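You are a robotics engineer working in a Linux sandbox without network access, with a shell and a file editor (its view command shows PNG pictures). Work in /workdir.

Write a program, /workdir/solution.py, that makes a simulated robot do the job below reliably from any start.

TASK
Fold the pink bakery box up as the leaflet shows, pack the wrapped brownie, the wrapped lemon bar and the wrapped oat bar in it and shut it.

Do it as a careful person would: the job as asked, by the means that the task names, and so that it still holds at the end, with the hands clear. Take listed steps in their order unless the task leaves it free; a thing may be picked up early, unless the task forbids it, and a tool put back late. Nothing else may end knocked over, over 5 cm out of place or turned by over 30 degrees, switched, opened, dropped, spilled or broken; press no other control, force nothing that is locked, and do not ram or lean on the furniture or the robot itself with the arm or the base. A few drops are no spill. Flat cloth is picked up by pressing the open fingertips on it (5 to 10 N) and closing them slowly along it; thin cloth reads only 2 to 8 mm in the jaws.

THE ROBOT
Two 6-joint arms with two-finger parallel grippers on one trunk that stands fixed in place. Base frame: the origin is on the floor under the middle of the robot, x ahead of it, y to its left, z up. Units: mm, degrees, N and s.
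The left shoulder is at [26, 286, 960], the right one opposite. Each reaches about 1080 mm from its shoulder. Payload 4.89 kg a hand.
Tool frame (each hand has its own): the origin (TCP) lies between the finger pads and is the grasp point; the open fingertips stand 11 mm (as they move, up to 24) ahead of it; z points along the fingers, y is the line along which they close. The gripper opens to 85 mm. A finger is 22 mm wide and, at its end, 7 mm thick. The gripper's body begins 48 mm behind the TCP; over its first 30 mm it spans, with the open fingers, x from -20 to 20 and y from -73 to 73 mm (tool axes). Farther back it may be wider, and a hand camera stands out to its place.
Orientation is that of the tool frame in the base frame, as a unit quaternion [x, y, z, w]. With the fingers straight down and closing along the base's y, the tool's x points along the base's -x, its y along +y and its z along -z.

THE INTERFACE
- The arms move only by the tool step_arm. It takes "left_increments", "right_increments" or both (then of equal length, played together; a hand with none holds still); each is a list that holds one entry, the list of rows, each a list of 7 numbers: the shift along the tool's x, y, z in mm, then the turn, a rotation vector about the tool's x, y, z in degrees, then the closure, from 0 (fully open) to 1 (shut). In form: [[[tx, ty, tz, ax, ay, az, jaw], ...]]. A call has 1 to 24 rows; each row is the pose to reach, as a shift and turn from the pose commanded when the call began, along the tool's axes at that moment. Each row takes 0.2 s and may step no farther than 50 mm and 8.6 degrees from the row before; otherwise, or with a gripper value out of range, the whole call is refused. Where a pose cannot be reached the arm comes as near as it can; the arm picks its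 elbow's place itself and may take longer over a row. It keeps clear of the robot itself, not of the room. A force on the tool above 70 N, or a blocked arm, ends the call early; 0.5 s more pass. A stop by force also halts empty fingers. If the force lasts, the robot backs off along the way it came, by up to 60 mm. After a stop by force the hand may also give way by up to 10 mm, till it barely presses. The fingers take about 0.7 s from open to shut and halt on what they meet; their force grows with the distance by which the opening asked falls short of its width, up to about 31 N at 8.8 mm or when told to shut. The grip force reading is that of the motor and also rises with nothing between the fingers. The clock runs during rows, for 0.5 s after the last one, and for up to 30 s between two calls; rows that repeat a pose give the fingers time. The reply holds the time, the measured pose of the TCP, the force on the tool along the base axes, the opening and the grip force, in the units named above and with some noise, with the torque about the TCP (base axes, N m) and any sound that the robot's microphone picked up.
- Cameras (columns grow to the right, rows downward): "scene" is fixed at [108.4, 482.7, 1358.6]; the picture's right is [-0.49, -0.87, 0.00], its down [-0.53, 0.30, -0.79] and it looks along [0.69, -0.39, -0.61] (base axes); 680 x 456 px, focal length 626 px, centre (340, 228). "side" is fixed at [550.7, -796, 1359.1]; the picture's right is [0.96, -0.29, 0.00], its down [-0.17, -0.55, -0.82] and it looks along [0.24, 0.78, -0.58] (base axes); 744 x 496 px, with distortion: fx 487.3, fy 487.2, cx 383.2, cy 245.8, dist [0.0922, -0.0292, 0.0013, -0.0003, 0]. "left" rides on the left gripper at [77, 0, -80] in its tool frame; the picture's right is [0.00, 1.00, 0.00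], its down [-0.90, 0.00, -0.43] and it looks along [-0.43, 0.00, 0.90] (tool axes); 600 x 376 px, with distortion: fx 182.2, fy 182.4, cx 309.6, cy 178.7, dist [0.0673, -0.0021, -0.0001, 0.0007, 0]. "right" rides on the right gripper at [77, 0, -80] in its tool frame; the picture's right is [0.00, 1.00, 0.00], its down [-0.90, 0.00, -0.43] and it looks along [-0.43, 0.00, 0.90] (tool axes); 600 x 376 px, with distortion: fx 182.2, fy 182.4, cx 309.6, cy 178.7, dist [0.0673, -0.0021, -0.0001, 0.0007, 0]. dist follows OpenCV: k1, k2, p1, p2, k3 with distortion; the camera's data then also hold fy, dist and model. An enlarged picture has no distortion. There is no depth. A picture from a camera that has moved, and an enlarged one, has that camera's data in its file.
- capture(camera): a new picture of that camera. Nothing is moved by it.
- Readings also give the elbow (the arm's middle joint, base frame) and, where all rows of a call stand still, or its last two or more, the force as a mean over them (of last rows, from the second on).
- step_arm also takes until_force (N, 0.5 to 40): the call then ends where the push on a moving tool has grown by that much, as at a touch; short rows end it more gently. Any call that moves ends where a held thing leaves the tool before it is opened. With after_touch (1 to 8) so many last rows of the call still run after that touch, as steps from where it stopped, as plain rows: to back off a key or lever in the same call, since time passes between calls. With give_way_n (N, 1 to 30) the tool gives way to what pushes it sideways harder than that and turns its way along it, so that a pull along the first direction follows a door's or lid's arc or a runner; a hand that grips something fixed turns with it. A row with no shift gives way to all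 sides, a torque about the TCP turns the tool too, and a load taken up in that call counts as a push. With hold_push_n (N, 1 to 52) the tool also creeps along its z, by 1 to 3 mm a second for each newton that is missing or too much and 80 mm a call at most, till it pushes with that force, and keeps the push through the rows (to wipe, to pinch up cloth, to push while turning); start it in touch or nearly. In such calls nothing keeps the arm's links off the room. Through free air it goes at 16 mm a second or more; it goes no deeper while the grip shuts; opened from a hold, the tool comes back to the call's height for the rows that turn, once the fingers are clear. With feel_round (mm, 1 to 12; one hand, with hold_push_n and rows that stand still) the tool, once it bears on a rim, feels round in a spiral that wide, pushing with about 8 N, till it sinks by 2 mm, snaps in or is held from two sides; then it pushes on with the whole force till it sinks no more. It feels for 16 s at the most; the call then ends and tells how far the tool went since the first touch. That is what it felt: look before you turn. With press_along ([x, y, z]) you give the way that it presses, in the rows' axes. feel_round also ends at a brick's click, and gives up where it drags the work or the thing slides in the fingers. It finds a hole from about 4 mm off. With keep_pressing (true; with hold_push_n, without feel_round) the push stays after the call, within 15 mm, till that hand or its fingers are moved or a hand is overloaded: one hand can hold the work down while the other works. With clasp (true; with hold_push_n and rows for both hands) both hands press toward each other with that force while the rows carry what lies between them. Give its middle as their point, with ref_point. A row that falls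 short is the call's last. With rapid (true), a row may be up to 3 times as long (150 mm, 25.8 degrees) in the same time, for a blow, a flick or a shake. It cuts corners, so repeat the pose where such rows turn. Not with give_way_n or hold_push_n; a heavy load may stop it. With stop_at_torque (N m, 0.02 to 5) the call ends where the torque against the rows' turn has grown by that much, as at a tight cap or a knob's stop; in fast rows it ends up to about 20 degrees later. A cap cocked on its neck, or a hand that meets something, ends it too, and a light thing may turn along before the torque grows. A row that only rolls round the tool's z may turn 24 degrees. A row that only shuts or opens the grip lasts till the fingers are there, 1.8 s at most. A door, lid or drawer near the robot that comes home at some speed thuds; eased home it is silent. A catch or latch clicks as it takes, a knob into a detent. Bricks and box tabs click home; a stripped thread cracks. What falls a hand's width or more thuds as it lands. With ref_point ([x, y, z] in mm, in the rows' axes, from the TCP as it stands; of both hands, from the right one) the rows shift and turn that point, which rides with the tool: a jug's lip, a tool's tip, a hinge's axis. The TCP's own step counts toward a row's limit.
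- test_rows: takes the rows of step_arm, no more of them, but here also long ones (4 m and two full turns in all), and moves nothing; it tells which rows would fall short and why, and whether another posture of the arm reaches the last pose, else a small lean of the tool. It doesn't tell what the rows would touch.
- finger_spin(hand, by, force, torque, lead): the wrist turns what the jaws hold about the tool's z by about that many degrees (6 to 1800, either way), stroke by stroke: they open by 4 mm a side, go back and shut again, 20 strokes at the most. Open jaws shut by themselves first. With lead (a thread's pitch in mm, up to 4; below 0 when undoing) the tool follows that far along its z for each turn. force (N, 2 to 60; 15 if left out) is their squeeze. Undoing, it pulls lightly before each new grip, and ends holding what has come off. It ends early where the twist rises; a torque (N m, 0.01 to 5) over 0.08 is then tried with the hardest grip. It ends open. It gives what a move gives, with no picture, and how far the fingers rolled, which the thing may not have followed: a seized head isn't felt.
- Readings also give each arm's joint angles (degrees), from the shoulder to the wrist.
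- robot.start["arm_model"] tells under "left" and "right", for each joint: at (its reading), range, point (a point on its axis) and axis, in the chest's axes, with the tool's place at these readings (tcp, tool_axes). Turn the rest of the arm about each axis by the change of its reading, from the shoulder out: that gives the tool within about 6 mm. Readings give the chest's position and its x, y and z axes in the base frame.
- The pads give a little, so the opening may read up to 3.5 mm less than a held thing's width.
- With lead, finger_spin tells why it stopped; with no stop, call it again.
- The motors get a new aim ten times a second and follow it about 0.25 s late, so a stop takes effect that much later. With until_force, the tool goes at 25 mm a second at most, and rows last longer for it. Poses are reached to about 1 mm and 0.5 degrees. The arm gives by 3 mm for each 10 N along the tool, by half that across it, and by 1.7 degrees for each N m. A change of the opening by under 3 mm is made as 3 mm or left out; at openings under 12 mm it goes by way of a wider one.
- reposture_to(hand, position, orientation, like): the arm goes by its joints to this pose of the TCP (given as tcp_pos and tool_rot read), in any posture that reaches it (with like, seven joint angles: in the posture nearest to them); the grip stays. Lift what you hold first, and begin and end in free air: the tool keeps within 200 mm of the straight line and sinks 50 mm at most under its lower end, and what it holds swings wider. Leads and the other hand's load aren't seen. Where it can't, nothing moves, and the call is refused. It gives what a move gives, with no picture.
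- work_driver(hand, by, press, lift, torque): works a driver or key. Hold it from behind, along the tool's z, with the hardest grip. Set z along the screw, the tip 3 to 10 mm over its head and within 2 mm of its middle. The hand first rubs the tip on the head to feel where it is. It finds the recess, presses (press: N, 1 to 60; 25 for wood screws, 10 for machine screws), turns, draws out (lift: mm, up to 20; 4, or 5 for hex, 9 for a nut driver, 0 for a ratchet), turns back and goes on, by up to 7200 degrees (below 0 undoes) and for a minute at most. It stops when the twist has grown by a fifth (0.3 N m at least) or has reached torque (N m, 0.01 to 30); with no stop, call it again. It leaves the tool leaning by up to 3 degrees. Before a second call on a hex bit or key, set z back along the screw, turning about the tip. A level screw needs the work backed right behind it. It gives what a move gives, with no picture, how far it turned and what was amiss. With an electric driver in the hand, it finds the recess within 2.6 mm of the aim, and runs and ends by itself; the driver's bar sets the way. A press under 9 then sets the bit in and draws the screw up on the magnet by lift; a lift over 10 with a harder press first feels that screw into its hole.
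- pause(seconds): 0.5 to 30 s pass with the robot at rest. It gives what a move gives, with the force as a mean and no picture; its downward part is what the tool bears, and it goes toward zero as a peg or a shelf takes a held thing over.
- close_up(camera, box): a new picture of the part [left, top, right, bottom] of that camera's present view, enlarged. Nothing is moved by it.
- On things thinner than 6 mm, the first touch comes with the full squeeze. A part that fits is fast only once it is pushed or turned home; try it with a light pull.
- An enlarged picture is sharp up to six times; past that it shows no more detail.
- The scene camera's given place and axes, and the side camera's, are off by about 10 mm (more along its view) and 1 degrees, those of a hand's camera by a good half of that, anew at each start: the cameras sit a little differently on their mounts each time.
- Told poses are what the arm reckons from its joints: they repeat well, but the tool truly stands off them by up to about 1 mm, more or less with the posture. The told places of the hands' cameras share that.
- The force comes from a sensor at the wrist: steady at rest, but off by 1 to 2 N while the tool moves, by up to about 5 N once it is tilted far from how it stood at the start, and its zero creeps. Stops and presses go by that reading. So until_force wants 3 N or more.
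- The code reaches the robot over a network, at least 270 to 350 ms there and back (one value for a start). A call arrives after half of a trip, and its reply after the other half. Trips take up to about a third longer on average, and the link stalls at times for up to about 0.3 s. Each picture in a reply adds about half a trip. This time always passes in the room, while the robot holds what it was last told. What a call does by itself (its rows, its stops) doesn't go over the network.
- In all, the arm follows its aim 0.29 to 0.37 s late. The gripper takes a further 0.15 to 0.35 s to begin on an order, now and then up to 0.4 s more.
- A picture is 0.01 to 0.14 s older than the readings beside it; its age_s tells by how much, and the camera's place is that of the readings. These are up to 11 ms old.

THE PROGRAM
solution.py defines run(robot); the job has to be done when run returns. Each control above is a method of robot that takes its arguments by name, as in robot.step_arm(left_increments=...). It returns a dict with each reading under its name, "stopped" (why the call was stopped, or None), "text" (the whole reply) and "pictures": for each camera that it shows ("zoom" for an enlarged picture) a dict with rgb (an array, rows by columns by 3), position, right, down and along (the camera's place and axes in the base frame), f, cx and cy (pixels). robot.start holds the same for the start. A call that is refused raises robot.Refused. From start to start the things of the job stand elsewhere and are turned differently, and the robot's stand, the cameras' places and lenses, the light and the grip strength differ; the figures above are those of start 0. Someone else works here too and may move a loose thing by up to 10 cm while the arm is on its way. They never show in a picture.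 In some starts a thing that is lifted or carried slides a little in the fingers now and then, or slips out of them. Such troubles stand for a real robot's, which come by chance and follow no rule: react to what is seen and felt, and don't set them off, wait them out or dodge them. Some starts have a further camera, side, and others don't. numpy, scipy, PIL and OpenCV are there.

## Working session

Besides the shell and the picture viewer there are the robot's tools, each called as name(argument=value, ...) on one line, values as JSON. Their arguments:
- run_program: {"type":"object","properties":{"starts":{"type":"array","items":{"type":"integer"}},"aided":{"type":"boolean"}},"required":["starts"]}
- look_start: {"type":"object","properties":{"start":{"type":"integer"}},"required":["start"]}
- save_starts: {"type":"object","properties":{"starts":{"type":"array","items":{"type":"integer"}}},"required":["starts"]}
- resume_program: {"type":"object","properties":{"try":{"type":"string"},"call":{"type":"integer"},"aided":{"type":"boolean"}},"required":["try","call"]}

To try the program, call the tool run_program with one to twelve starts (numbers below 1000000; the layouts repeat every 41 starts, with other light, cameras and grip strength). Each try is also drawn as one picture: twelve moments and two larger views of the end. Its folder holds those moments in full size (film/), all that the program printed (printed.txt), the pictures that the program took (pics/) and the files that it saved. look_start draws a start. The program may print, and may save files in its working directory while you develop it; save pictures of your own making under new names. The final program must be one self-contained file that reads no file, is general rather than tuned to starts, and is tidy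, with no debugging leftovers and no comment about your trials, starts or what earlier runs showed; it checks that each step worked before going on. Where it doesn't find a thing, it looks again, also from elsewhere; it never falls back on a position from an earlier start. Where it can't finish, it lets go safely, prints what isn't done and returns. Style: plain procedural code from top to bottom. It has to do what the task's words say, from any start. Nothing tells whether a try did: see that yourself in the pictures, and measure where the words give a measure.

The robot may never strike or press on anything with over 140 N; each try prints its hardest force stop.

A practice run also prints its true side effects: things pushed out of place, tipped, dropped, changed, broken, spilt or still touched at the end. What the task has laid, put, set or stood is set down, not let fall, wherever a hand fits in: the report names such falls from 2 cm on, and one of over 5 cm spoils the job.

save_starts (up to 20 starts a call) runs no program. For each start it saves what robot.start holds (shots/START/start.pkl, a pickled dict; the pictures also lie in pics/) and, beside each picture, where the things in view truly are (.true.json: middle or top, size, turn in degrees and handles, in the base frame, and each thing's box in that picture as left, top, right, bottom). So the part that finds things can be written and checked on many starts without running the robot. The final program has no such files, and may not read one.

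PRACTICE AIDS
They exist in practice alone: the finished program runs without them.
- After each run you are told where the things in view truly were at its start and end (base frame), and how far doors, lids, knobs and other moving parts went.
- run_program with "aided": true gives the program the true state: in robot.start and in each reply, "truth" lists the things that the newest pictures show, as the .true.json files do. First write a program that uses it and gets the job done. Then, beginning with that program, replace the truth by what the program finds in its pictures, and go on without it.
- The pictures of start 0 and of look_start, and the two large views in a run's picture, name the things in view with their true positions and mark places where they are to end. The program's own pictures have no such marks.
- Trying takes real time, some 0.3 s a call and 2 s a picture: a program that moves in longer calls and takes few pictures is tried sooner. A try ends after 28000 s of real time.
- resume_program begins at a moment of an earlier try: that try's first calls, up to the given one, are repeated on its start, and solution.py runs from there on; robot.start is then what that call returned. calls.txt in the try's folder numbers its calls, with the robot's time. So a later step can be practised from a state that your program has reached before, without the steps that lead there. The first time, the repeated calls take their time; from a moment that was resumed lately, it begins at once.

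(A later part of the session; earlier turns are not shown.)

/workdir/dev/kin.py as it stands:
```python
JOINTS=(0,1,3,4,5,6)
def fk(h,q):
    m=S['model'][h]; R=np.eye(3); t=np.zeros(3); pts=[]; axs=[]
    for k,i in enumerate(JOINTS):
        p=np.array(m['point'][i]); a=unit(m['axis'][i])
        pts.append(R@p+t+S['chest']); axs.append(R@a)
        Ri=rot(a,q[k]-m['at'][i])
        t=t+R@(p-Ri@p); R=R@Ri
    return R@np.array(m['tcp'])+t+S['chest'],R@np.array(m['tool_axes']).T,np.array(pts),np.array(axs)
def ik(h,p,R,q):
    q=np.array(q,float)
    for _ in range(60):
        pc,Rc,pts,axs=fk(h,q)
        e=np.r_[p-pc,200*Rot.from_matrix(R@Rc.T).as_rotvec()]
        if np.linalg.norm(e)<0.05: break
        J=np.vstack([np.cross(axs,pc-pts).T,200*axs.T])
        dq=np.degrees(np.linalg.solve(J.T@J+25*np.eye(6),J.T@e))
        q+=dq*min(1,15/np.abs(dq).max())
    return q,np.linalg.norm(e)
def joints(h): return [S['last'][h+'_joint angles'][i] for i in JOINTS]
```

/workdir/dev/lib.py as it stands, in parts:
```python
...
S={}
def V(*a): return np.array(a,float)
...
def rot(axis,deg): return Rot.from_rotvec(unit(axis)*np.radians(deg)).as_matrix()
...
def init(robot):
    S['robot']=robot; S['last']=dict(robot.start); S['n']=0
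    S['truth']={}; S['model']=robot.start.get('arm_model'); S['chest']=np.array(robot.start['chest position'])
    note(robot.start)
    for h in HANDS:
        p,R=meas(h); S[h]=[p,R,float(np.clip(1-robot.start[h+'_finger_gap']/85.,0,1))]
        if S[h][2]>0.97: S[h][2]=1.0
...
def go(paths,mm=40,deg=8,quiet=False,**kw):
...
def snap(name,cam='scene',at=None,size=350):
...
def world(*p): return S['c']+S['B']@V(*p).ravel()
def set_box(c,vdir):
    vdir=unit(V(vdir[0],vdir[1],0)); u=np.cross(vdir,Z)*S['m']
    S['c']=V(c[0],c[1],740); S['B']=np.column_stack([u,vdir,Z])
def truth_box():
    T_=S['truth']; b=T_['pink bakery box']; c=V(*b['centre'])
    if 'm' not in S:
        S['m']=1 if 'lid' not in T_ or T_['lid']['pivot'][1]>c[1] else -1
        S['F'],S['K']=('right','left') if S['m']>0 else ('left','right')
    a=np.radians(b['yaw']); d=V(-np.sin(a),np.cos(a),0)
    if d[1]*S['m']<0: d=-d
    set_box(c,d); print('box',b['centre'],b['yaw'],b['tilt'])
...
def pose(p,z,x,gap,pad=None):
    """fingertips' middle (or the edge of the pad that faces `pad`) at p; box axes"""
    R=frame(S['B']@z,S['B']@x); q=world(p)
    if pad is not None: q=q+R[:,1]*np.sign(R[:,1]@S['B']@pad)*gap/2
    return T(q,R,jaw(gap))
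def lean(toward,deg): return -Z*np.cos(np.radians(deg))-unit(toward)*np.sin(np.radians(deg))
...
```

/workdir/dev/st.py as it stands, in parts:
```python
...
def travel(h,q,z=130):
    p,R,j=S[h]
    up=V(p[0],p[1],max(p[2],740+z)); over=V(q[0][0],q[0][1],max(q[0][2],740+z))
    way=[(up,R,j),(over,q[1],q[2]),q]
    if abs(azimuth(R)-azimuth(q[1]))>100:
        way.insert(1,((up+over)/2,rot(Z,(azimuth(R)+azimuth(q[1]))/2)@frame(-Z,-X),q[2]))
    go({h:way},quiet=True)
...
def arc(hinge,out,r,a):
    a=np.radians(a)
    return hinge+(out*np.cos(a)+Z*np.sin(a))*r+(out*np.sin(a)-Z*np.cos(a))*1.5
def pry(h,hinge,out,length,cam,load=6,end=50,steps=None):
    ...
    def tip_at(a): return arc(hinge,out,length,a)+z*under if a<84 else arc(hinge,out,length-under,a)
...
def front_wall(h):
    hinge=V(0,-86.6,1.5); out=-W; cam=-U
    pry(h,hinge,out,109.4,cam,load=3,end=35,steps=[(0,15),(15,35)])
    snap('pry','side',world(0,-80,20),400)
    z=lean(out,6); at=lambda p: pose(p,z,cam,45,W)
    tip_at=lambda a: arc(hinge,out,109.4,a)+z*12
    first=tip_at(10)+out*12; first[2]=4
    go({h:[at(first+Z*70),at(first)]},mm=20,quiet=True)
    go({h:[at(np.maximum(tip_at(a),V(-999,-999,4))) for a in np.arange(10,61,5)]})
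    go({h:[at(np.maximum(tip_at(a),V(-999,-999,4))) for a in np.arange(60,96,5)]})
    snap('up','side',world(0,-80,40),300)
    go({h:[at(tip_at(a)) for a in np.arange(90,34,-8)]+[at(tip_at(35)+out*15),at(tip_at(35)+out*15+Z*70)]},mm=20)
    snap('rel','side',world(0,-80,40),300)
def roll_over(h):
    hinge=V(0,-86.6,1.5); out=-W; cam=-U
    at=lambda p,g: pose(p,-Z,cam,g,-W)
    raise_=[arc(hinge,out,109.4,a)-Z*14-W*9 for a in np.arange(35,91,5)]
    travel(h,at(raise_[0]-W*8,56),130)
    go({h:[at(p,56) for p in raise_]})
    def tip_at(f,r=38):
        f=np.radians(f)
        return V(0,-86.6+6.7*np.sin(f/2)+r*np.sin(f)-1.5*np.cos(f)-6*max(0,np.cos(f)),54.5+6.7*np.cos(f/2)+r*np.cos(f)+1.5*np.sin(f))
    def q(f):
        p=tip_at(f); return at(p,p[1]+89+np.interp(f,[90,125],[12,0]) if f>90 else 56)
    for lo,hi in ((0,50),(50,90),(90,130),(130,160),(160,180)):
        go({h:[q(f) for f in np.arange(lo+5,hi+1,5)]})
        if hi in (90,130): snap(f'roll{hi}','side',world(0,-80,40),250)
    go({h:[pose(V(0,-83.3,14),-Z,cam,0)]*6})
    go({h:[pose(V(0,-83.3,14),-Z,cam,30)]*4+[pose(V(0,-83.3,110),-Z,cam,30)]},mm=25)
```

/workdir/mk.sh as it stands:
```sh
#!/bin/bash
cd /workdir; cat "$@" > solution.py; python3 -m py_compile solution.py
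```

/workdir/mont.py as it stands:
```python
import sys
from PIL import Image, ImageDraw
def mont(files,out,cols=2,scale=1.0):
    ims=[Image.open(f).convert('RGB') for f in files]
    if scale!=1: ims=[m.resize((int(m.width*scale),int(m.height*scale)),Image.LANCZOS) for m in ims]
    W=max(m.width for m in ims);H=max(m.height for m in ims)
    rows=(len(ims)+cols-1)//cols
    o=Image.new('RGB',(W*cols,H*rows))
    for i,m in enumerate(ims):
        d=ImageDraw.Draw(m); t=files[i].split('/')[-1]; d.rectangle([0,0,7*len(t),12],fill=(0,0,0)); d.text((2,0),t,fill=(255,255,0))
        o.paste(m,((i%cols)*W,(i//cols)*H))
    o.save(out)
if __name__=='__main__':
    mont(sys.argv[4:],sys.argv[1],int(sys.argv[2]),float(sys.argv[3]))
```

```bash
cd /workdir; grep -E "RS=|LS=|E=" runs/015_start14/printed.txt | cut -c1-130 | head -30; python3 mont.py pics/m.png 3 0.7 runs/015_start14/s0[1-3]*.png; grep -n close_up runs/015_start14/calls.txt; grep -c . runs/015_start14/calls.txt
```

```text
[5 t=78.5] L tip=[-21.0, 29.7, 7.0] e=[-0.9, -0.4, -0.9]/0.5 F=[-3.8, -0.1, 35.4] g=47.2  RS=20 LS=19
[7 t=86.5] R tip=[43.9, -30.0, 40.9] e=[0.7, 0.0, 2.5]/0.6 F=[1.6, 0.3, 3.5] g=45.6  RS=124
[8 t=88.7] R tip=[37.0, -30.1, 35.1] e=[0.9, -0.2, 3.4]/0.8 F=[2.5, -0.5, 4.8] g=46.1  RS=135 RFE=-1 RBE=-1
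[9 t=99.6] R tip=[36.8, -30.1, 34.8] e=[0.7, -0.2, 3.1]/0.7 F=[2.1, -0.7, 4.1] g=45.6  RS=136 RFE=-3 RBE=-3
[10 t=102.5] R tip=[96.1, -30.1, 92.3] e=[-0.3, -0.2, 0.4]/0.3 F=[0.8, -0.6, -0.3] g=45.6  RS=80 RFE=-1 RBE=-1
[17 t=120.5] R tip=[-43.6, -30.1, 40.5] e=[-0.7, -0.2, 2.1]/0.3 F=[-1.1, -0.7, 3.3] g=45.6  LS=124
[18 t=122.7] R tip=[-35.9, -30.0, 34.4] e=[-0.1, -0.1, 2.7]/0.3 F=[-3.5, -0.3, 4.6] g=46.1  LS=136 LBE=-3 LFE=-3
[19 t=133.5] R tip=[-35.6, -29.9, 34.2] e=[0.2, 0.0, 2.5]/0.3 F=[-2.3, 0.3, 4.4] g=46.1  LBE=-5 LFE=-5
[20 t=137.3] R tip=[-95.3, -30.3, 92.2] e=[0.8, -0.4, 0.3]/0.5 F=[0.7, 1.4, -0.7] g=45.6  LS=81 LBE=-1 LFE=-1
[29 t=160.5] L tip=[-56.9, 52.8, 32.1] e=[1.0, -0.3, -0.9]/0.3 F=[0.4, 0.4, 0.3] g=6.7  LS=86 LBE=129
[30 t=162.0] L tip=[-72.0, 41.6, 32.3] e=[0.4, -0.8, -0.7]/0.3 F=[-0.3, 0.9, -1.4] g=7.2  LS=82 LBE=149
[32 t=171.8] L tip=[-45.7, 82.6, 102.7] e=[0.7, -0.4, -0.3]/0.3 F=[0.1, -0.1, -0.2] g=24.0  LBE=87
[34 t=181.6] L tip=[58.0, 53.8, 32.3] e=[0.1, 0.6, -0.7]/0.1 F=[-0.3, 0.7, 0.1] g=7.7  RS=83 RBE=126
[35 t=184.3] L tip=[73.1, 42.9, 31.9] e=[0.7, 0.4, -1.1]/0.3 F=[0.6, 0.3, -1.1] g=7.7  RS=81 RBE=150
[37 t=193.9] L tip=[47.0, 82.8, 103.1] e=[0.6, -0.4, 0.1]/0.1 F=[-0.2, 0.1, -0.5] g=23.7  RS=80 RBE=86
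[44 t=217.2] R tip=[-57.9, -53.3, 33.0] e=[-0.1, 0.0, 0.0]/0.3 F=[1.3, 0.8, 0.2] g=8.0  LS=85 LFE=128
[45 t=219.5] R tip=[-72.4, -40.5, 30.4] e=[-0.2, 2.1, -2.6]/0.6 F=[1.1, 7.3, 0.0] g=3.5  LS=87 L=1 LFE=155
[47 t=229.2] R tip=[-46.9, -83.2, 101.6] e=[-0.5, -0.0, -1.4]/0.2 F=[-1.0, 0.6, 0.6] g=24.0  LS=82 LFE=90
[49 t=239.0] R tip=[57.0, -53.1, 32.0] e=[-0.8, 0.3, -1.0]/0.4 F=[0.1, 0.2, -1.1] g=6.1  RS=85 RFE=128
[50 t=240.6] R tip=[71.7, -41.2, 31.6] e=[-0.6, 1.4, -1.4]/0.5 F=[-0.3, 2.7, -1.4] g=7.2  RS=83 RFE=149
[52 t=250.2] R tip=[46.3, -83.0, 102.2] e=[-0.2, 0.2, -0.8]/0.2 F=[0.0, 0.9, -0.2] g=24.0  RS=81 RFE=87
8:8 15.0 s close_up
24:24 46.2 s close_up
37:37 70.1 s close_up
58:58 138.2 s close_up
89:89 250.6 s close_up
103:103 281.3 s close_up
107:107 289.8 s close_up
109:109 294.1 s close_up
114:114 305.8 s close_up
116:116 309.8 s close_up
121:121 319.6 s close_up
121
```

View /workdir/pics/m.png

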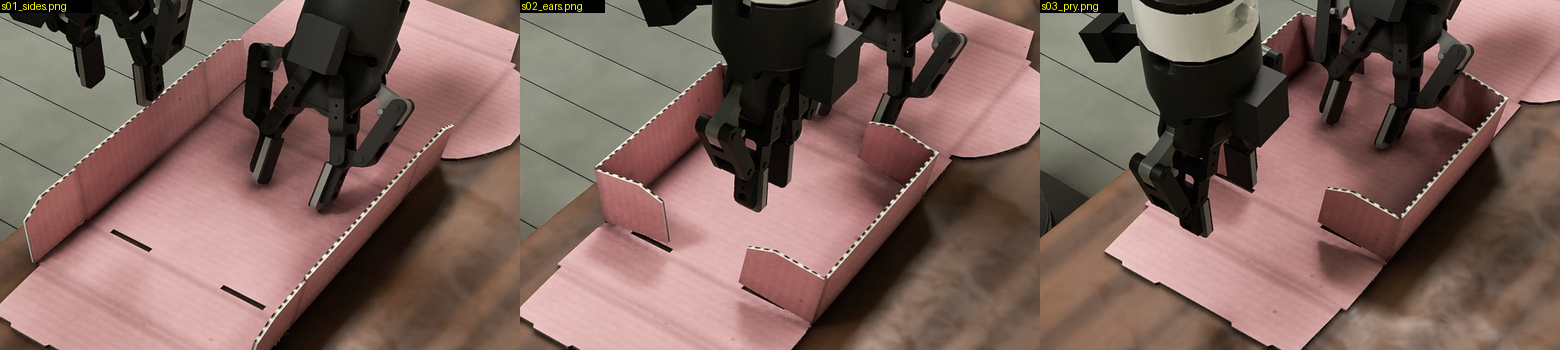

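```bash
cd /workdir; python3 - <<'E'
s=open('dev/st.py').read()
s=s.replace("pry(h,hinge,out,109.4,cam,load=3,end=35,steps=[(0,15),(15,35)])","pry(h,V(0,-122,1.5),out,74,cam,load=4,end=55,steps=[(0,15),(15,35),(35,55)])")
s=s.replace("""    tip_at=lambda a: arc(hinge,out,109.4,a)+z*12
""","""    tip_at=lambda a: arc(hinge,out,105,a)+z*14
""")
s=s.replace("first=tip_at(10)+out*12","first=tip_at(10)+out*16")
open('dev/st.py','w').write(s)
E
cat > dev/r.py <<'E'
def run(robot):
    init(robot); S['m']=1; S['F'],S['K']=F,K='right','left'; truth_box()
    front_wall(F)
    roll_over(F)
    snap('end','side',world(0,-50,20),300); truth_box()
E
./mk.sh dev/lib.py dev/kin.py dev/st.py dev/r.py
```

```text
(no output)
```

resume_program(try="015_start14", call=95, aided=true)

```text
start 14: the program ran to its end; ended at 328 s after 29 calls; force stops 0; side effects: bake box is still touched; picture: runs/016_start14/film.png
truly, at the start (base frame, mm): pink bakery box middle [758.0, -124.0, 741.0], turned 4.0 degrees; wrapped brownie middle [796.0, -482.0, 749.0], turned -5.0 degrees; pink bakery box inside top [758.0, -122.0, 743.0], turned 4.0 degrees; wrapped lemon bar middle [932.0, -378.0, 749.0], turned 97.0 degrees; wrapped oat bar middle [790.0, 288.0, 749.0], turned 134.0 degrees; pink bakery box left lid wing middle [633.0, 92.0, 741.0], turned to 0.0 degrees (shut 90.0, open 0.0); pink bakery box lid middle [741.0, 97.0, 741.0], turned to 0.0 degrees (shut 90.0, open 0.0); pink bakery box left back ear middle [632.0, -21.0, 741.0], turned to 0.0 degrees (shut 90.0, open 0.0); pink bakery box lid flap middle [733.0, 200.0, 741.0], turned to 0.0 degrees (shut 90.0, open 0.0); pink bakery box back wall middle [749.0, -11.0, 741.0], turned to -0.0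 degrees (shut 90.0, open 0.0); pink bakery box left front ear middle [649.0, -245.0, 741.0], turned to -0.0 degrees (shut 90.0, open 0.0); pink bakery box right lid wing middle [848.0, 108.0, 741.0], turned to 0.0 degrees (shut 90.0, open 0.0); pink bakery box inner wall middle [772.0, -296.0, 741.0], turned to -0.0 degrees (shut 90.0, open 0.0); pink bakery box left side middle [640.0, -133.0, 741.0], turned to 0.0 degrees (shut 90.0, open 0.0); pink bakery box wall top middle [769.0, -267.0, 741.0], turned to -0.0 degrees (shut 90.0, open 0.0); pink bakery box right back ear middle [867.0, -3.0, 741.0], turned to 0.0 degrees (shut 90.0, open 0.0)
truly, at the end (base frame, mm): pink bakery box middle [720.0, -104.0, 741.0], turned 2.0 degrees; wrapped brownie middle [796.0, -482.0, 749.0], turned -5.0 degrees; pink bakery box inside top [720.0, -102.0, 743.0], turned 2.0 degrees; wrapped lemon bar middle [932.0, -378.0, 749.0], turned 97.0 degrees; wrapped oat bar middle [790.0, 288.0, 749.0], turned 134.0 degrees; pink bakery box inner wall middle [724.0, -201.0, 802.0], turned to 68.6 degrees (shut 90.0, open 0.0); pink bakery box left back ear middle [651.0, -21.0, 772.0], turned to 86.8 degrees (shut 90.0, open 0.0); pink bakery box back wall middle [716.0, 10.0, 741.0], turned to 0.0 degrees (shut 90.0, open 0.0); pink bakery box right back ear middle [784.0, -16.0, 772.0], turned to 86.4 degrees (shut 90.0, open 0.0); pink bakery box wall top middle [725.0, -224.0, 787.0], turned to 31.0 degrees (shut 90.0, open 0.0); pink bakery box left side middle [625.0, -107.0, 768.0], turned to 81.7 degrees (shut 90.0, open 0.0); pink bakery box right side middle [816.0, -100.0, 768.0], turned to 81.0 degrees (shut 90.0, open 0.0); pink bakery box front wall middle [724.0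, -207.0, 762.0], turned to 51.6 degrees (shut 90.0, open 0.0); pink bakery box left front ear middle [657.0, -190.0, 772.0], turned to 88.5 degrees (shut 90.0, open 0.0); pink bakery box right front ear middle [790.0, -186.0, 772.0], turned to 86.7 degrees (shut 90.0, open 0.0); pink bakery box lid middle [712.0, 117.0, 741.0], turned to -0.0 degrees (shut 90.0, open 0.0)
truly, parts that move: pink bakery box left lid wing turns from 90 (shut) to 0 (open) degrees: 0 at the start, 0 to 0 on the way, 0 at the end; pink bakery box lid turns from 90 (shut) to 0 (open) degrees: 0 at the start, 0 to 0.7 on the way, -0 at the end; pink bakery box left back ear turns from 90 (shut) to 0 (open) degrees: 0 at the start, -4.6 to 149.2 on the way, 86.8 at the end; pink bakery box lid flap turns from 90 (shut) to 0 (open) degrees: 0 at the start, 0 to 0 on the way, 0 at the end; pink bakery box back wall turns from 90 (shut) to 0 (open) degrees: -0 at the start, -0.4 to -0 on the way, 0 at the end; pink bakery box left front ear turns from 90 (shut) to 0 (open) degrees: -0 at the start, -4.6 to 154.7 on the way, 88.5 at the end; pink bakery box right lid wing turns from 90 (shut) to 0 (open) degrees: 0 at the start, 0 to 0.1 on the way, 0.1 at the end; pink bakery box inner wall turns from 90 (shut) to 0 (open) degrees: -0 at the start, -1.5 to 121.4 on the way, 68.6 at the end
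box [719.0, -104.0, 741.0] 2.0 0
[3 t=271.5] R tip=[0.3, -181.0, 2.4] e=[0.2, -0.4, 2.6]/0.3 F=[0.9, 0.3, 0.9] g=44.8 stopped in row 7 (right hand): the force on the tool changed by as much as was asked; the commanded pose now l LBE=87 RBE=86 LS=82 RS=81 RFE=87 LFE=90
floor 0.04386730566188035
[5 t=275.3] R tip=[-0.1, -174.8, 2.3] e=[0.3, -7.1, -0.4]/0.5 F=[-0.8, -0.7, 0.7] g=45.1 stopped in row 9 (right hand): the force on the tool changed by as much as was asked; the commanded pose now l 
edge 1.3313517044425964
[6 t=277.1] R tip=[0.1, -173.9, 2.5] e=[0.1, -2.8, -0.2]/0.5 F=[0.2, -9.7, -0.1] g=46.4  
[7 t=279.2] R tip=[0.2, -171.3, 21.5] e=[0.1, -2.2, 0.6]/0.6 F=[-0.8, -8.5, 1.6] g=46.4  IW=6 WT=6 FW=4
[8 t=281.8] R tip=[0.3, -162.0, 44.4] e=[0.3, -2.7, 1.3]/0.5 F=[-0.4, -7.9, 1.3] g=46.1  IW=13 WT=14 FW=10
[9 t=284.4] R tip=[0.2, -141.8, 61.5] e=[0.1, 0.5, 0.8]/0.5 F=[0.5, 1.0, -0.3] g=44.8  IW=-2 WT=9 FW=0
[10 t=286.0] R tip=[0.1, -149.5, 72.1] e=[-0.1, 0.8, -0.0]/0.5 F=[0.2, 0.4, -0.4] g=44.8  
[14 t=292.7] R tip=[0.1, -117.1, 80.6] e=[-0.0, -0.5, 0.5]/0.4 F=[-0.7, -3.2, 0.7] g=45.1  IW=13 WT=47 FW=26
[15 t=295.4] R tip=[-0.3, -55.2, 96.1] e=[-0.5, -0.1, 1.4]/0.5 F=[0.7, -1.4, 2.2] g=45.1  IW=11 WT=51 FW=65
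[17 t=299.8] R tip=[0.0, -164.8, 118.9] e=[-0.1, -0.2, -0.0]/0.5 F=[0.6, 0.8, -1.1] g=44.8  IW=1 WT=26 FW=31
[20 t=306.0] R tip=[-0.3, -125.0, 97.5] e=[-0.5, 0.0, 0.6]/0.5 F=[-0.7, -0.3, 0.7] g=56.0  IW=5 WT=38 FW=70
[21 t=308.9] R tip=[0.2, -87.1, 87.7] e=[0.0, 0.2, 1.6]/0.6 F=[0.7, -0.1, 2.7] g=56.0  IW=8 WT=47 FW=85 RFE=89
[22 t=311.5] R tip=[0.0, -71.2, 62.4] e=[-0.1, 0.5, 1.7]/0.6 F=[-0.4, -1.1, 4.4] g=56.0  IW=35 WT=49 FW=91 RS=82 RFE=98 LFE=98
[24 t=315.6] R tip=[0.0, -68.8, 37.0] e=[-0.0, 0.8, 2.9]/0.6 F=[-1.0, 1.4, 5.9] g=38.4  IW=82 WT=43 LS=84 RS=84 RFE=93 LFE=93
[26 t=319.3] R tip=[0.2, -76.4, 27.1] e=[0.1, 0.9, 6.7]/0.3 F=[-5.1, -1.0, 12.8] g=24.0  IW=106 WT=45 FW=89 LS=86 RS=86 RFE=90 LFE=90
[27 t=321.6] R tip=[0.8, -83.5, 19.4] e=[0.6, 0.1, 2.9]/0.5 F=[1.6, 0.2, 5.3] g=9.1  IW=121 WT=58 FW=90 LS=88 RS=88
[28 t=323.8] R tip=[0.2, -83.4, 16.2] e=[0.1, 0.0, 2.2]/0.5 F=[-2.5, -1.0, 4.1] g=9.1  
[29 t=327.3] R tip=[-0.3, -83.3, 111.0] e=[-0.4, -0.2, 1.0]/0.4 F=[0.1, -0.1, -1.0] g=30.1  IW=69 WT=31 FW=52 LS=82 RS=81 RFE=87 LFE=88
box [720.0, -104.0, 741.0] 2.0 0
```

```bash
cd /workdir; python3 mont.py pics/m.png 3 0.8 runs/016_start14/s0*.png; grep -n close_up runs/016_start14/calls.txt | tail -6
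```

```text
106:106 286.9 s close_up
110:110 295.8 s close_up
112:112 300.2 s close_up
117:117 311.9 s close_up
119:119 315.9 s close_up
124:124 327.6 s close_up
```

View /workdir/pics/m.png

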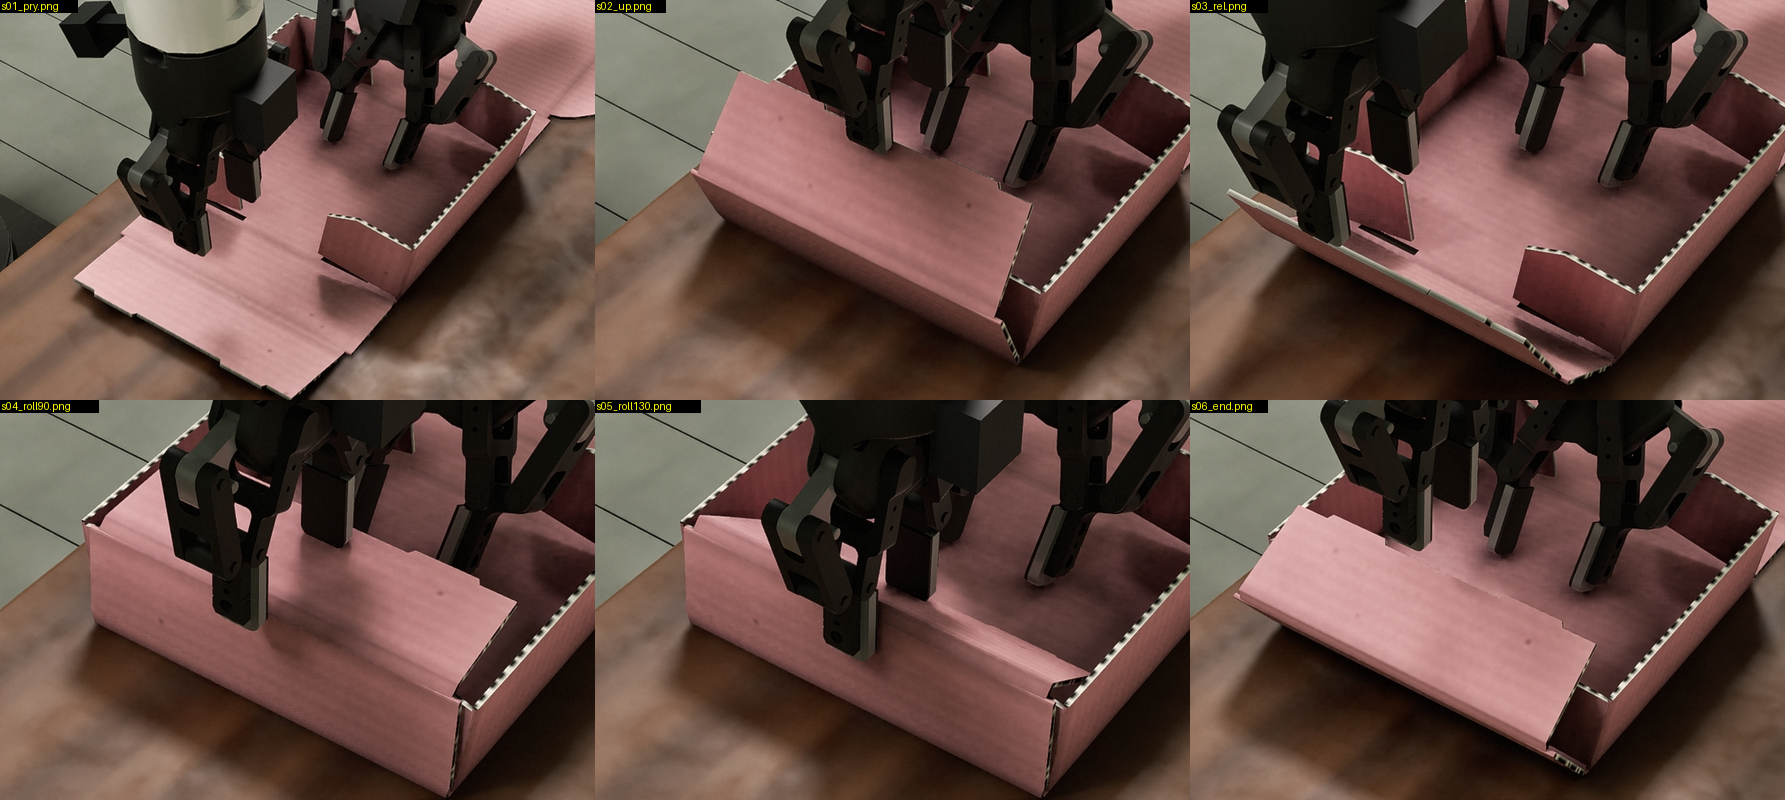

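```bash
cd /workdir; python3 - <<'E'
s=open('dev/st.py').read()
s=s.replace("pry(h,V(0,-122,1.5),out,74,cam,load=4,end=55,steps=[(0,15),(15,35),(35,55)])","pry(h,V(0,-142,1.5),out,54,cam,load=4,end=50,steps=[(0,20),(20,35),(35,42.5),(42.5,50)])")
s=s.replace("""    go({h:[pose(V(0,-83.3,14),-Z,cam,0)]*6})
    go({h:[pose(V(0,-83.3,14),-Z,cam,30)]*4""","""    go({h:[pose(V(0,-83.3,17),-Z,cam,0)]*6})
    for z in (12,7,2,-3):
        go({h:[pose(V(0,-83.3,z),-Z,cam,0)]*3},mm=2)
    snap('sq','side',world(0,-80,40),250)
    go({h:[pose(V(0,-83.3,14),-Z,cam,30)]*4""")
s=s.replace("    snap('up','side',world(0,-80,40),300)\n","").replace("    snap('rel','side',world(0,-80,40),300)\n","").replace("        if hi in (90,130): snap(f'roll{hi}','side',world(0,-80,40),250)\n","")
open('dev/st.py','w').write(s)
E
./mk.sh dev/lib.py dev/kin.py dev/st.py dev/r.py
```

```text
(no output)
```

resume_program(try="015_start14", call=95, aided=true)

```text
start 14: the program ran to its end; ended at 333 s after 31 calls; force stops 0; side effects: bake box is still touched; picture: runs/017_start14/film.png
truly, at the start (base frame, mm): pink bakery box middle [758.0, -124.0, 741.0], turned 4.0 degrees; wrapped brownie middle [796.0, -482.0, 749.0], turned -5.0 degrees; pink bakery box inside top [758.0, -122.0, 743.0], turned 4.0 degrees; wrapped lemon bar middle [932.0, -378.0, 749.0], turned 97.0 degrees; wrapped oat bar middle [790.0, 288.0, 749.0], turned 134.0 degrees; pink bakery box left lid wing middle [633.0, 92.0, 741.0], turned to 0.0 degrees (shut 90.0, open 0.0); pink bakery box lid middle [741.0, 97.0, 741.0], turned to 0.0 degrees (shut 90.0, open 0.0); pink bakery box left back ear middle [632.0, -21.0, 741.0], turned to 0.0 degrees (shut 90.0, open 0.0);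 pink bakery box lid flap middle [733.0, 200.0, 741.0], turned to 0.0 degrees (shut 90.0, open 0.0); pink bakery box back wall middle [749.0, -11.0, 741.0], turned to -0.0 degrees (shut 90.0, open 0.0); pink bakery box left front ear middle [649.0, -245.0, 741.0], turned to -0.0 degrees (shut 90.0, open 0.0); pink bakery box right lid wing middle [848.0, 108.0, 741.0], turned to 0.0 degrees (shut 90.0, open 0.0); pink bakery box inner wall middle [772.0, -296.0, 741.0], turned to -0.0 degrees (shut 90.0, open 0.0); pink bakery box left side middle [640.0, -133.0, 741.0], turned to 0.0 degrees (shut 90.0, open 0.0); pink bakery box wall top middle [769.0, -267.0, 741.0], turned to -0.0 degrees (shut 90.0, open 0.0); pink bakery box right back ear middle [867.0, -3.0, 741.0], turned to 0.0 degrees (shut 90.0, open 0.0)
truly, at the end (base frame, mm): pink bakery box middle [721.0, -103.0, 741.0], turned 2.0 degrees; wrapped brownie middle [796.0, -482.0, 749.0], turned -5.0 degrees; pink bakery box inside top [721.0, -102.0, 743.0], turned 2.0 degrees; wrapped lemon bar middle [932.0, -378.0, 749.0], turned 97.0 degrees; wrapped oat bar middle [790.0, 288.0, 749.0], turned 134.0 degrees; pink bakery box inner wall middle [724.0, -199.0, 800.0], turned to 70.8 degrees (shut 90.0, open 0.0); pink bakery box left back ear middle [651.0, -21.0, 772.0], turned to 86.8 degrees (shut 90.0, open 0.0); pink bakery box back wall middle [717.0, 10.0, 741.0], turned to 0.0 degrees (shut 90.0, open 0.0); pink bakery box right back ear middle [784.0, -16.0, 772.0], turned to 86.4 degrees (shut 90.0, open 0.0); pink bakery box wall top middle [725.0, -223.0, 787.0], turned to 34.3 degrees (shut 90.0, open 0.0); pink bakery box left side middle [625.0, -107.0, 768.0], turned to 81.7 degrees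 (shut 90.0, open 0.0); pink bakery box right side middle [816.0, -100.0, 768.0], turned to 81.0 degrees (shut 90.0, open 0.0); pink bakery box front wall middle [725.0, -207.0, 762.0], turned to 51.7 degrees (shut 90.0, open 0.0); pink bakery box left front ear middle [658.0, -190.0, 772.0], turned to 88.4 degrees (shut 90.0, open 0.0); pink bakery box right front ear middle [791.0, -186.0, 772.0], turned to 86.7 degrees (shut 90.0, open 0.0); pink bakery box lid middle [713.0, 118.0, 741.0], turned to -0.0 degrees (shut 90.0, open 0.0)
truly, parts that move: pink bakery box left lid wing turns from 90 (shut) to 0 (open) degrees: 0 at the start, 0 to 0 on the way, 0 at the end; pink bakery box lid turns from 90 (shut) to 0 (open) degrees: 0 at the start, 0 to 0 on the way, -0 at the end; pink bakery box left back ear turns from 90 (shut) to 0 (open) degrees: 0 at the start, 0 to 86.9 on the way, 86.8 at the end; pink bakery box lid flap turns from 90 (shut) to 0 (open) degrees: 0 at the start, 0 to 0 on the way, 0 at the end; pink bakery box back wall turns from 90 (shut) to 0 (open) degrees: -0 at the start, -0 to -0 on the way, 0 at the end; pink bakery box left front ear turns from 90 (shut) to 0 (open) degrees: -0 at the start, -0 to 98.5 on the way, 88.4 at the end; pink bakery box right lid wing turns from 90 (shut) to 0 (open) degrees: 0 at the start, 0 to 0 on the way, 0 at the end; pink bakery box inner wall turns from 90 (shut) to 0 (open) degrees: -0 at the start, -0.5 to 121.2 on the way, 70.8 at the end
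]/0.5 F=[-0.8, -0.7, 0.7] g=45.1 stopped in row 9 (right hand): the force on the tool changed by as much as was asked; the commanded pose now l 
edge 1.3313517044425964
[6 t=277.1] R tip=[0.1, -173.9, 2.5] e=[0.1, -2.8, -0.2]/0.5 F=[0.2, -9.7, -0.1] g=46.4  
[7 t=279.6] R tip=[0.2, -171.2, 20.7] e=[0.1, -2.6, 0.8]/0.6 F=[-1.1, -9.5, 0.5] g=46.4  IW=6 WT=7 FW=4
[8 t=281.8] R tip=[0.4, -166.3, 33.2] e=[0.3, -3.4, 1.6]/0.7 F=[-1.3, -10.0, 1.9] g=46.4  IW=12 WT=12 FW=5
[9 t=283.4] R tip=[0.4, -163.2, 38.5] e=[0.4, -4.1, 1.6]/0.7 F=[-0.5, -10.9, 2.5] g=46.4  IW=15 WT=16
[10 t=285.0] R tip=[0.5, -156.6, 43.6] e=[0.4, -2.2, 2.1]/0.6 F=[-0.2, -7.5, 2.9] g=46.1  WT=30 FW=1
[11 t=286.5] R tip=[0.2, -162.7, 52.8] e=[0.0, 0.5, 0.5]/0.5 F=[1.0, 0.1, -0.3] g=44.8  IW=-0 WT=10 FW=0
[15 t=293.2] R tip=[-0.0, -116.6, 80.9] e=[-0.1, -0.1, 0.8]/0.4 F=[-0.4, -2.5, 0.0] g=45.1  IW=13 WT=44 FW=29
[16 t=295.8] R tip=[-0.3, -55.5, 96.7] e=[-0.4, -0.4, 2.0]/0.4 F=[-0.1, -0.9, 2.8] g=45.1  IW=12 WT=46 FW=67
[17 t=299.4] R tip=[-0.6, -164.6, 119.3] e=[-0.8, -0.0, 0.4]/0.5 F=[-0.1, 0.7, -0.1] g=44.8  IW=1 WT=22 FW=31
[19 t=304.9] R tip=[-0.4, -125.3, 97.3] e=[-0.6, -0.3, 0.4]/0.5 F=[0.0, -1.5, 0.4] g=55.7  IW=5 WT=32 FW=73
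[20 t=307.9] R tip=[-0.1, -87.4, 88.1] e=[-0.3, -0.1, 2.0]/0.6 F=[0.3, -0.2, 2.9] g=56.0  IW=8 WT=40 FW=89 RFE=93 LFE=92
[21 t=310.5] R tip=[0.3, -71.2, 63.6] e=[0.1, 0.5, 2.9]/0.7 F=[-0.8, 0.4, 5.4] g=56.8  IW=36 WT=45 FW=91 RFE=98 LFE=98
[22 t=313.1] R tip=[0.3, -68.2, 39.9] e=[0.2, 1.4, 5.8]/0.4 F=[-2.3, 0.4, 11.0] g=39.2  IW=88 WT=34 FW=91 LS=83 RS=83 RFE=93 LFE=93
[23 t=316.0] R tip=[0.6, -75.9, 30.3] e=[0.4, 1.2, 9.9]/0.7 F=[-4.6, 0.9, 19.7] g=25.6  IW=108 WT=38 FW=89 LS=85 RS=85 RFE=90 LFE=90
[24 t=318.9] R tip=[1.1, -82.1, 19.9] e=[1.0, 1.4, 3.4]/0.4 F=[1.3, 2.7, 4.9] g=11.2  IW=120 WT=56 FW=90 LS=88 RS=88
[25 t=321.5] R tip=[1.1, -83.3, 19.4] e=[0.9, 0.1, 2.4]/0.6 F=[1.6, 1.1, 3.8] g=9.1  IW=121 WT=58
[26 t=323.4] R tip=[1.1, -83.3, 19.4] e=[0.9, 0.1, 7.4]/0.6 F=[-2.4, -0.4, 14.1] g=9.1  
[27 t=325.4] R tip=[1.1, -83.3, 19.3] e=[0.9, 0.1, 12.3]/0.6 F=[-6.0, -1.3, 23.0] g=9.1  IW=120 WT=59
[28 t=327.4] R tip=[1.3, -83.3, 19.1] e=[1.0, 0.1, 17.1]/0.7 F=[-8.8, -2.1, 34.7] g=9.1  IW=119 WT=60
[29 t=329.3] R tip=[1.3, -83.3, 18.9] e=[1.0, 0.1, 21.9]/0.7 F=[-12.5, -3.1, 45.6] g=9.1  IW=119 WT=61
[31 t=332.5] R tip=[-0.8, -83.5, 111.1] e=[-0.9, -0.4, 1.1]/0.4 F=[-0.4, 0.4, -0.7] g=30.1  IW=71 WT=34 FW=52 LS=82 RS=81 RFE=87 LFE=88
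box [721.0, -103.0, 741.0] 2.0 0
```

```bash
cd /workdir; python3 - <<'E'
s=open('dev/st.py').read()
s=s.replace("for a in np.arange(60,96,5)]})","for a in np.arange(60,96,5)]+[at(V(0,-62,86))]},mm=8)")
s=s.replace("go({h:[at(tip_at(a)) for a in np.arange(90,34,-8)]+[at(tip_at(35)+out*15),at(tip_at(35)+out*15+Z*70)]},mm=20)","go({h:[at(V(0,-95,92)),at(V(0,-130,85)),at(V(0,-165,70)),at(V(0,-175,110))]},mm=20)")
a=s.index('def roll_over')
s=s[:a]+'''def roll_over(h):
    cam=-U
    at=lambda v,z,tilt,g: pose(V(0,v,z),lean(-W,tilt),cam,g,-W)
    travel(h,at(-150,54,32,30),120)
    go({h:[at(-135,56,32,30),at(-118,64,32,30),at(-102,70,30,30),at(-90,71,28,30)]},mm=4)
    snap('a','side',world(0,-80,40),250)
    go({h:[at(-81,68,22,30),at(-75,63,16,30)]},mm=2.5,deg=2.5)
    go({h:[at(-72,56,10,28),at(-70,50,5,26)]},mm=2.5,deg=2.5)
    snap('b','side',world(0,-80,40),250)
    go({h:[at(-70,42,0,22)]},mm=2.5,deg=2.5)
    go({h:[at(-71,32,0,19)]},mm=2.5)
    go({h:[at(-72,22,0,17)]},mm=2.5)
    go({h:[at(-73,12,0,16)]},mm=2.5)
    go({h:[pose(V(0,-83.3,12),-Z,cam,0)]*6})
    snap('sq','side',world(0,-80,40),250)
    go({h:[pose(V(0,-83.3,14),-Z,cam,30)]*4+[pose(V(0,-83.3,110),-Z,cam,30)]},mm=25)
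'''
open('dev/st.py','w').write(s)
E
./mk.sh dev/lib.py dev/kin.py dev/st.py dev/r.py
```

```text
(no output)
```

resume_program(try="015_start14", call=95, aided=true)

```text
start 14: the program ran to its end; ended at 327 s after 30 calls; force stops 0; side effects: bake box is still touched; picture: runs/018_start14/film.png
truly, at the start (base frame, mm): pink bakery box middle [758.0, -124.0, 741.0], turned 4.0 degrees; wrapped brownie middle [796.0, -482.0, 749.0], turned -5.0 degrees; pink bakery box inside top [758.0, -122.0, 743.0], turned 4.0 degrees; wrapped lemon bar middle [932.0, -378.0, 749.0], turned 97.0 degrees; wrapped oat bar middle [790.0, 288.0, 749.0], turned 134.0 degrees; pink bakery box left lid wing middle [633.0, 92.0, 741.0], turned to 0.0 degrees (shut 90.0, open 0.0); pink bakery box lid middle [741.0, 97.0, 741.0], turned to 0.0 degrees (shut 90.0, open 0.0); pink bakery box left back ear middle [632.0, -21.0, 741.0], turned to 0.0 degrees (shut 90.0, open 0.0); pink bakery box lid flap middle [733.0, 200.0, 741.0], turned to 0.0 degrees (shut 90.0, open 0.0); pink bakery box back wall middle [749.0, -11.0, 741.0], turned to -0.0 degrees (shut 90.0, open 0.0); pink bakery box left front ear middle [649.0, -245.0, 741.0], turned to -0.0 degrees (shut 90.0, open 0.0); pink bakery box right lid wing middle [848.0, 108.0, 741.0], turned to 0.0 degrees (shut 90.0, open 0.0); pink bakery box inner wall middle [772.0, -296.0, 741.0], turned to -0.0 degrees (shut 90.0, open 0.0); pink bakery box left side middle [640.0, -133.0, 741.0], turned to 0.0 degrees (shut 90.0, open 0.0); pink bakery box wall top middle [769.0, -267.0, 741.0], turned to -0.0 degrees (shut 90.0, open 0.0); pink bakery box right back ear middle [867.0, -3.0,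 741.0], turned to 0.0 degrees (shut 90.0, open 0.0)
truly, at the end (base frame, mm): pink bakery box middle [721.0, -103.0, 741.0], turned 2.0 degrees; wrapped brownie middle [796.0, -482.0, 749.0], turned -5.0 degrees; pink bakery box inside top [721.0, -102.0, 743.0], turned 2.0 degrees; wrapped lemon bar middle [932.0, -378.0, 749.0], turned 97.0 degrees; wrapped oat bar middle [790.0, 288.0, 749.0], turned 134.0 degrees; pink bakery box inner wall middle [725.0, -232.0, 814.0], turned to 1.3 degrees (shut 90.0, open 0.0); pink bakery box left back ear middle [651.0, -21.0, 772.0], turned to 86.8 degrees (shut 90.0, open 0.0); pink bakery box back wall middle [716.0, 10.0, 741.0], turned to 0.0 degrees (shut 90.0, open 0.0); pink bakery box right back ear middle [784.0, -16.0, 772.0], turned to 86.4 degrees (shut 90.0, open 0.0); pink bakery box wall top middle [725.0, -225.0, 785.0], turned to 25.9 degrees (shut 90.0, open 0.0); pink bakery box left side middle [625.0, -107.0, 768.0], turned to 81.7 degrees (shut 90.0, open 0.0); pink bakery box right side middle [816.0, -100.0, 768.0], turned to 80.7 degrees (shut 90.0, open 0.0); pink bakery box front wall middle [724.0, -207.0, 762.0], turned to 49.7 degrees (shut 90.0, open 0.0); pink bakery box left front ear middle [657.0, -189.0, 772.0], turned to 90.5 degrees (shut 90.0, open 0.0); pink bakery box right front ear middle [791.0, -186.0, 772.0], turned to 86.7 degrees (shut 90.0, open 0.0); pink bakery box lid middle [712.0, 118.0, 741.0], turned to -0.0 degrees (shut 90.0, open 0.0)
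truly, parts that move: pink bakery box left lid wing turns from 90 (shut) to 0 (open) degrees: 0 at the start, 0 to 0 on the way, 0 at the end; pink bakery box lid turns from 90 (shut) to 0 (open) degrees: 0 at the start, 0 to 0 on the way, -0 at the end; pink bakery box left back ear turns from 90 (shut) to 0 (open) degrees: 0 at the start, 0 to 86.9 on the way, 86.8 at the end; pink bakery box lid flap turns from 90 (shut) to 0 (open) degrees: 0 at the start, 0 to 0 on the way, 0 at the end; pink bakery box back wall turns from 90 (shut) to 0 (open) degrees: -0 at the start, -0 to -0 on the way, 0 at the end; pink bakery box left front ear turns from 90 (shut) to 0 (open) degrees: -0 at the start, -0 to 90.5 on the way, 90.5 at the end; pink bakery box right lid wing turns from 90 (shut) to 0 (open) degrees: 0 at the start, 0 to 0 on the way, 0 at the end; pink bakery box inner wall turns from 90 (shut) to 0 (open) degrees: -0 at the start, -4.8 to 14.9 on the way, 1.3 at the end
box [719.0, -104.0, 741.0] 2.0 0
[3 t=271.5] R tip=[0.3, -181.0, 2.4] e=[0.2, -0.4, 2.6]/0.3 F=[0.9, 0.3, 0.9] g=44.8 stopped in row 7 (right hand): the force on the tool changed by as much as was asked; the commanded pose now l LBE=87 RBE=86 LS=82 RS=81 RFE=87 LFE=90
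floor 0.04386730566188035
[5 t=275.3] R tip=[-0.1, -174.8, 2.3] e=[0.3, -7.1, -0.4]/0.5 F=[-0.8, -0.7, 0.7] g=45.1 stopped in row 9 (right hand): the force on the tool changed by as much as was asked; the commanded pose now l 
edge 1.3313517044425964
[6 t=277.1] R tip=[0.1, -173.9, 2.5] e=[0.1, -2.8, -0.2]/0.5 F=[0.2, -9.7, -0.1] g=46.4  
[7 t=279.6] R tip=[0.2, -171.2, 20.7] e=[0.1, -2.6, 0.8]/0.6 F=[-1.1, -9.5, 0.5] g=46.4  IW=6 WT=7 FW=4
[8 t=281.8] R tip=[0.4, -166.3, 33.2] e=[0.3, -3.4, 1.6]/0.7 F=[-1.1, -9.8, 1.7] g=46.4  IW=12 WT=12 FW=5
[9 t=283.4] R tip=[0.4, -162.8, 39.4] e=[0.4, -3.7, 2.5]/0.7 F=[-0.1, -8.9, 3.4] g=46.4  IW=15 WT=17
[10 t=285.0] R tip=[0.5, -156.3, 43.5] e=[0.4, -1.9, 2.0]/0.6 F=[0.0, -7.3, 2.9] g=46.1  WT=31 FW=1
[11 t=286.5] R tip=[0.1, -162.6, 52.6] e=[-0.1, 0.6, 0.3]/0.5 F=[0.9, 0.1, -0.2] g=44.8  IW=-0 WT=10 FW=0
[15 t=293.2] R tip=[-0.1, -117.1, 80.7] e=[-0.2, -0.6, 0.6]/0.4 F=[-0.7, -2.3, 0.6] g=45.6  IW=13 WT=44 FW=28
[16 t=297.8] R tip=[0.1, -39.3, 90.4] e=[-0.1, 0.3, 2.1]/0.5 F=[0.5, -0.8, 2.7] g=45.1  IW=11 WT=53 FW=75
[17 t=300.6] R tip=[0.3, -152.7, 113.3] e=[0.1, -0.1, 1.0]/0.5 F=[-0.2, 0.4, -1.1] g=44.8  IW=1 WT=26 FW=35
[19 t=307.5] R tip=[-0.1, -103.6, 65.4] e=[-0.2, -0.4, 1.4]/0.3 F=[2.7, -2.3, 1.1] g=30.1  FW=58
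[21 t=311.1] R tip=[0.1, -90.1, 60.9] e=[0.1, -0.9, 2.0]/0.5 F=[1.4, -2.9, 2.2] g=30.4  FW=70
[22 t=313.5] R tip=[0.5, -83.1, 50.1] e=[0.2, -0.3, 1.2]/0.6 F=[0.8, -2.4, 1.2] g=27.5  FW=80
[24 t=316.1] R tip=[0.6, -80.9, 46.2] e=[0.5, 0.1, 4.2]/0.4 F=[-1.5, -3.0, 5.5] g=22.4  IW=0 WT=24 FW=85 RFE=88
[25 t=317.8] R tip=[0.6, -80.3, 37.0] e=[0.4, 0.3, 5.0]/0.5 F=[-0.1, -2.2, 9.0] g=18.9  IW=-1 WT=20 FW=87
[26 t=319.6] R tip=[0.7, -80.4, 36.6] e=[0.5, 0.3, 14.6]/0.6 F=[-6.1, -3.0, 30.2] g=17.9  WT=19 RFE=89
[27 t=321.3] R tip=[0.9, -80.9, 36.2] e=[0.6, 0.3, 24.2]/0.9 F=[-12.2, -4.2, 48.8] g=18.4  WT=20
[28 t=323.5] R tip=[1.5, -83.7, 37.5] e=[1.0, -0.3, 25.5]/1.2 F=[-15.7, -5.0, 51.7] g=14.7  IW=-5 WT=18 FW=88
[30 t=326.7] R tip=[-0.6, -83.2, 110.6] e=[-0.7, 0.0, 0.6]/0.4 F=[0.0, 0.0, -0.9] g=30.4  IW=1 WT=26 FW=50 RFE=87
box [721.0, -103.0, 741.0] 2.0 0
```

```bash
cd /workdir; python3 - <<'E'
s=open('dev/st.py').read()
s=s.replace("""    travel(h,at(-150,54,32,30),120)
    go({h:[at(-135,56,32,30),at(-118,64,32,30),at(-102,70,30,30),at(-90,71,28,30)]},mm=4)""","""    travel(h,at(-180,46,32,30),120)
    go({h:[at(-147,46,32,30),at(-135,55,32,30),at(-120,63,32,30),at(-102,68,30,30),at(-88,69,28,30)]},mm=5)""")
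open('dev/st.py','w').write(s)
E
cat > dev/r.py <<'E'
def run(robot):
    init(robot); S['m']=1; S['F'],S['K']=F,K='right','left'; set_box(V(720,-103.5,0),rot(Z,2)@Y)
    roll_over(F)
    snap('end','side',world(0,-50,20),300); truth_box()
E
./mk.sh dev/lib.py dev/kin.py dev/st.py dev/r.py
```

```text
(no output)
```

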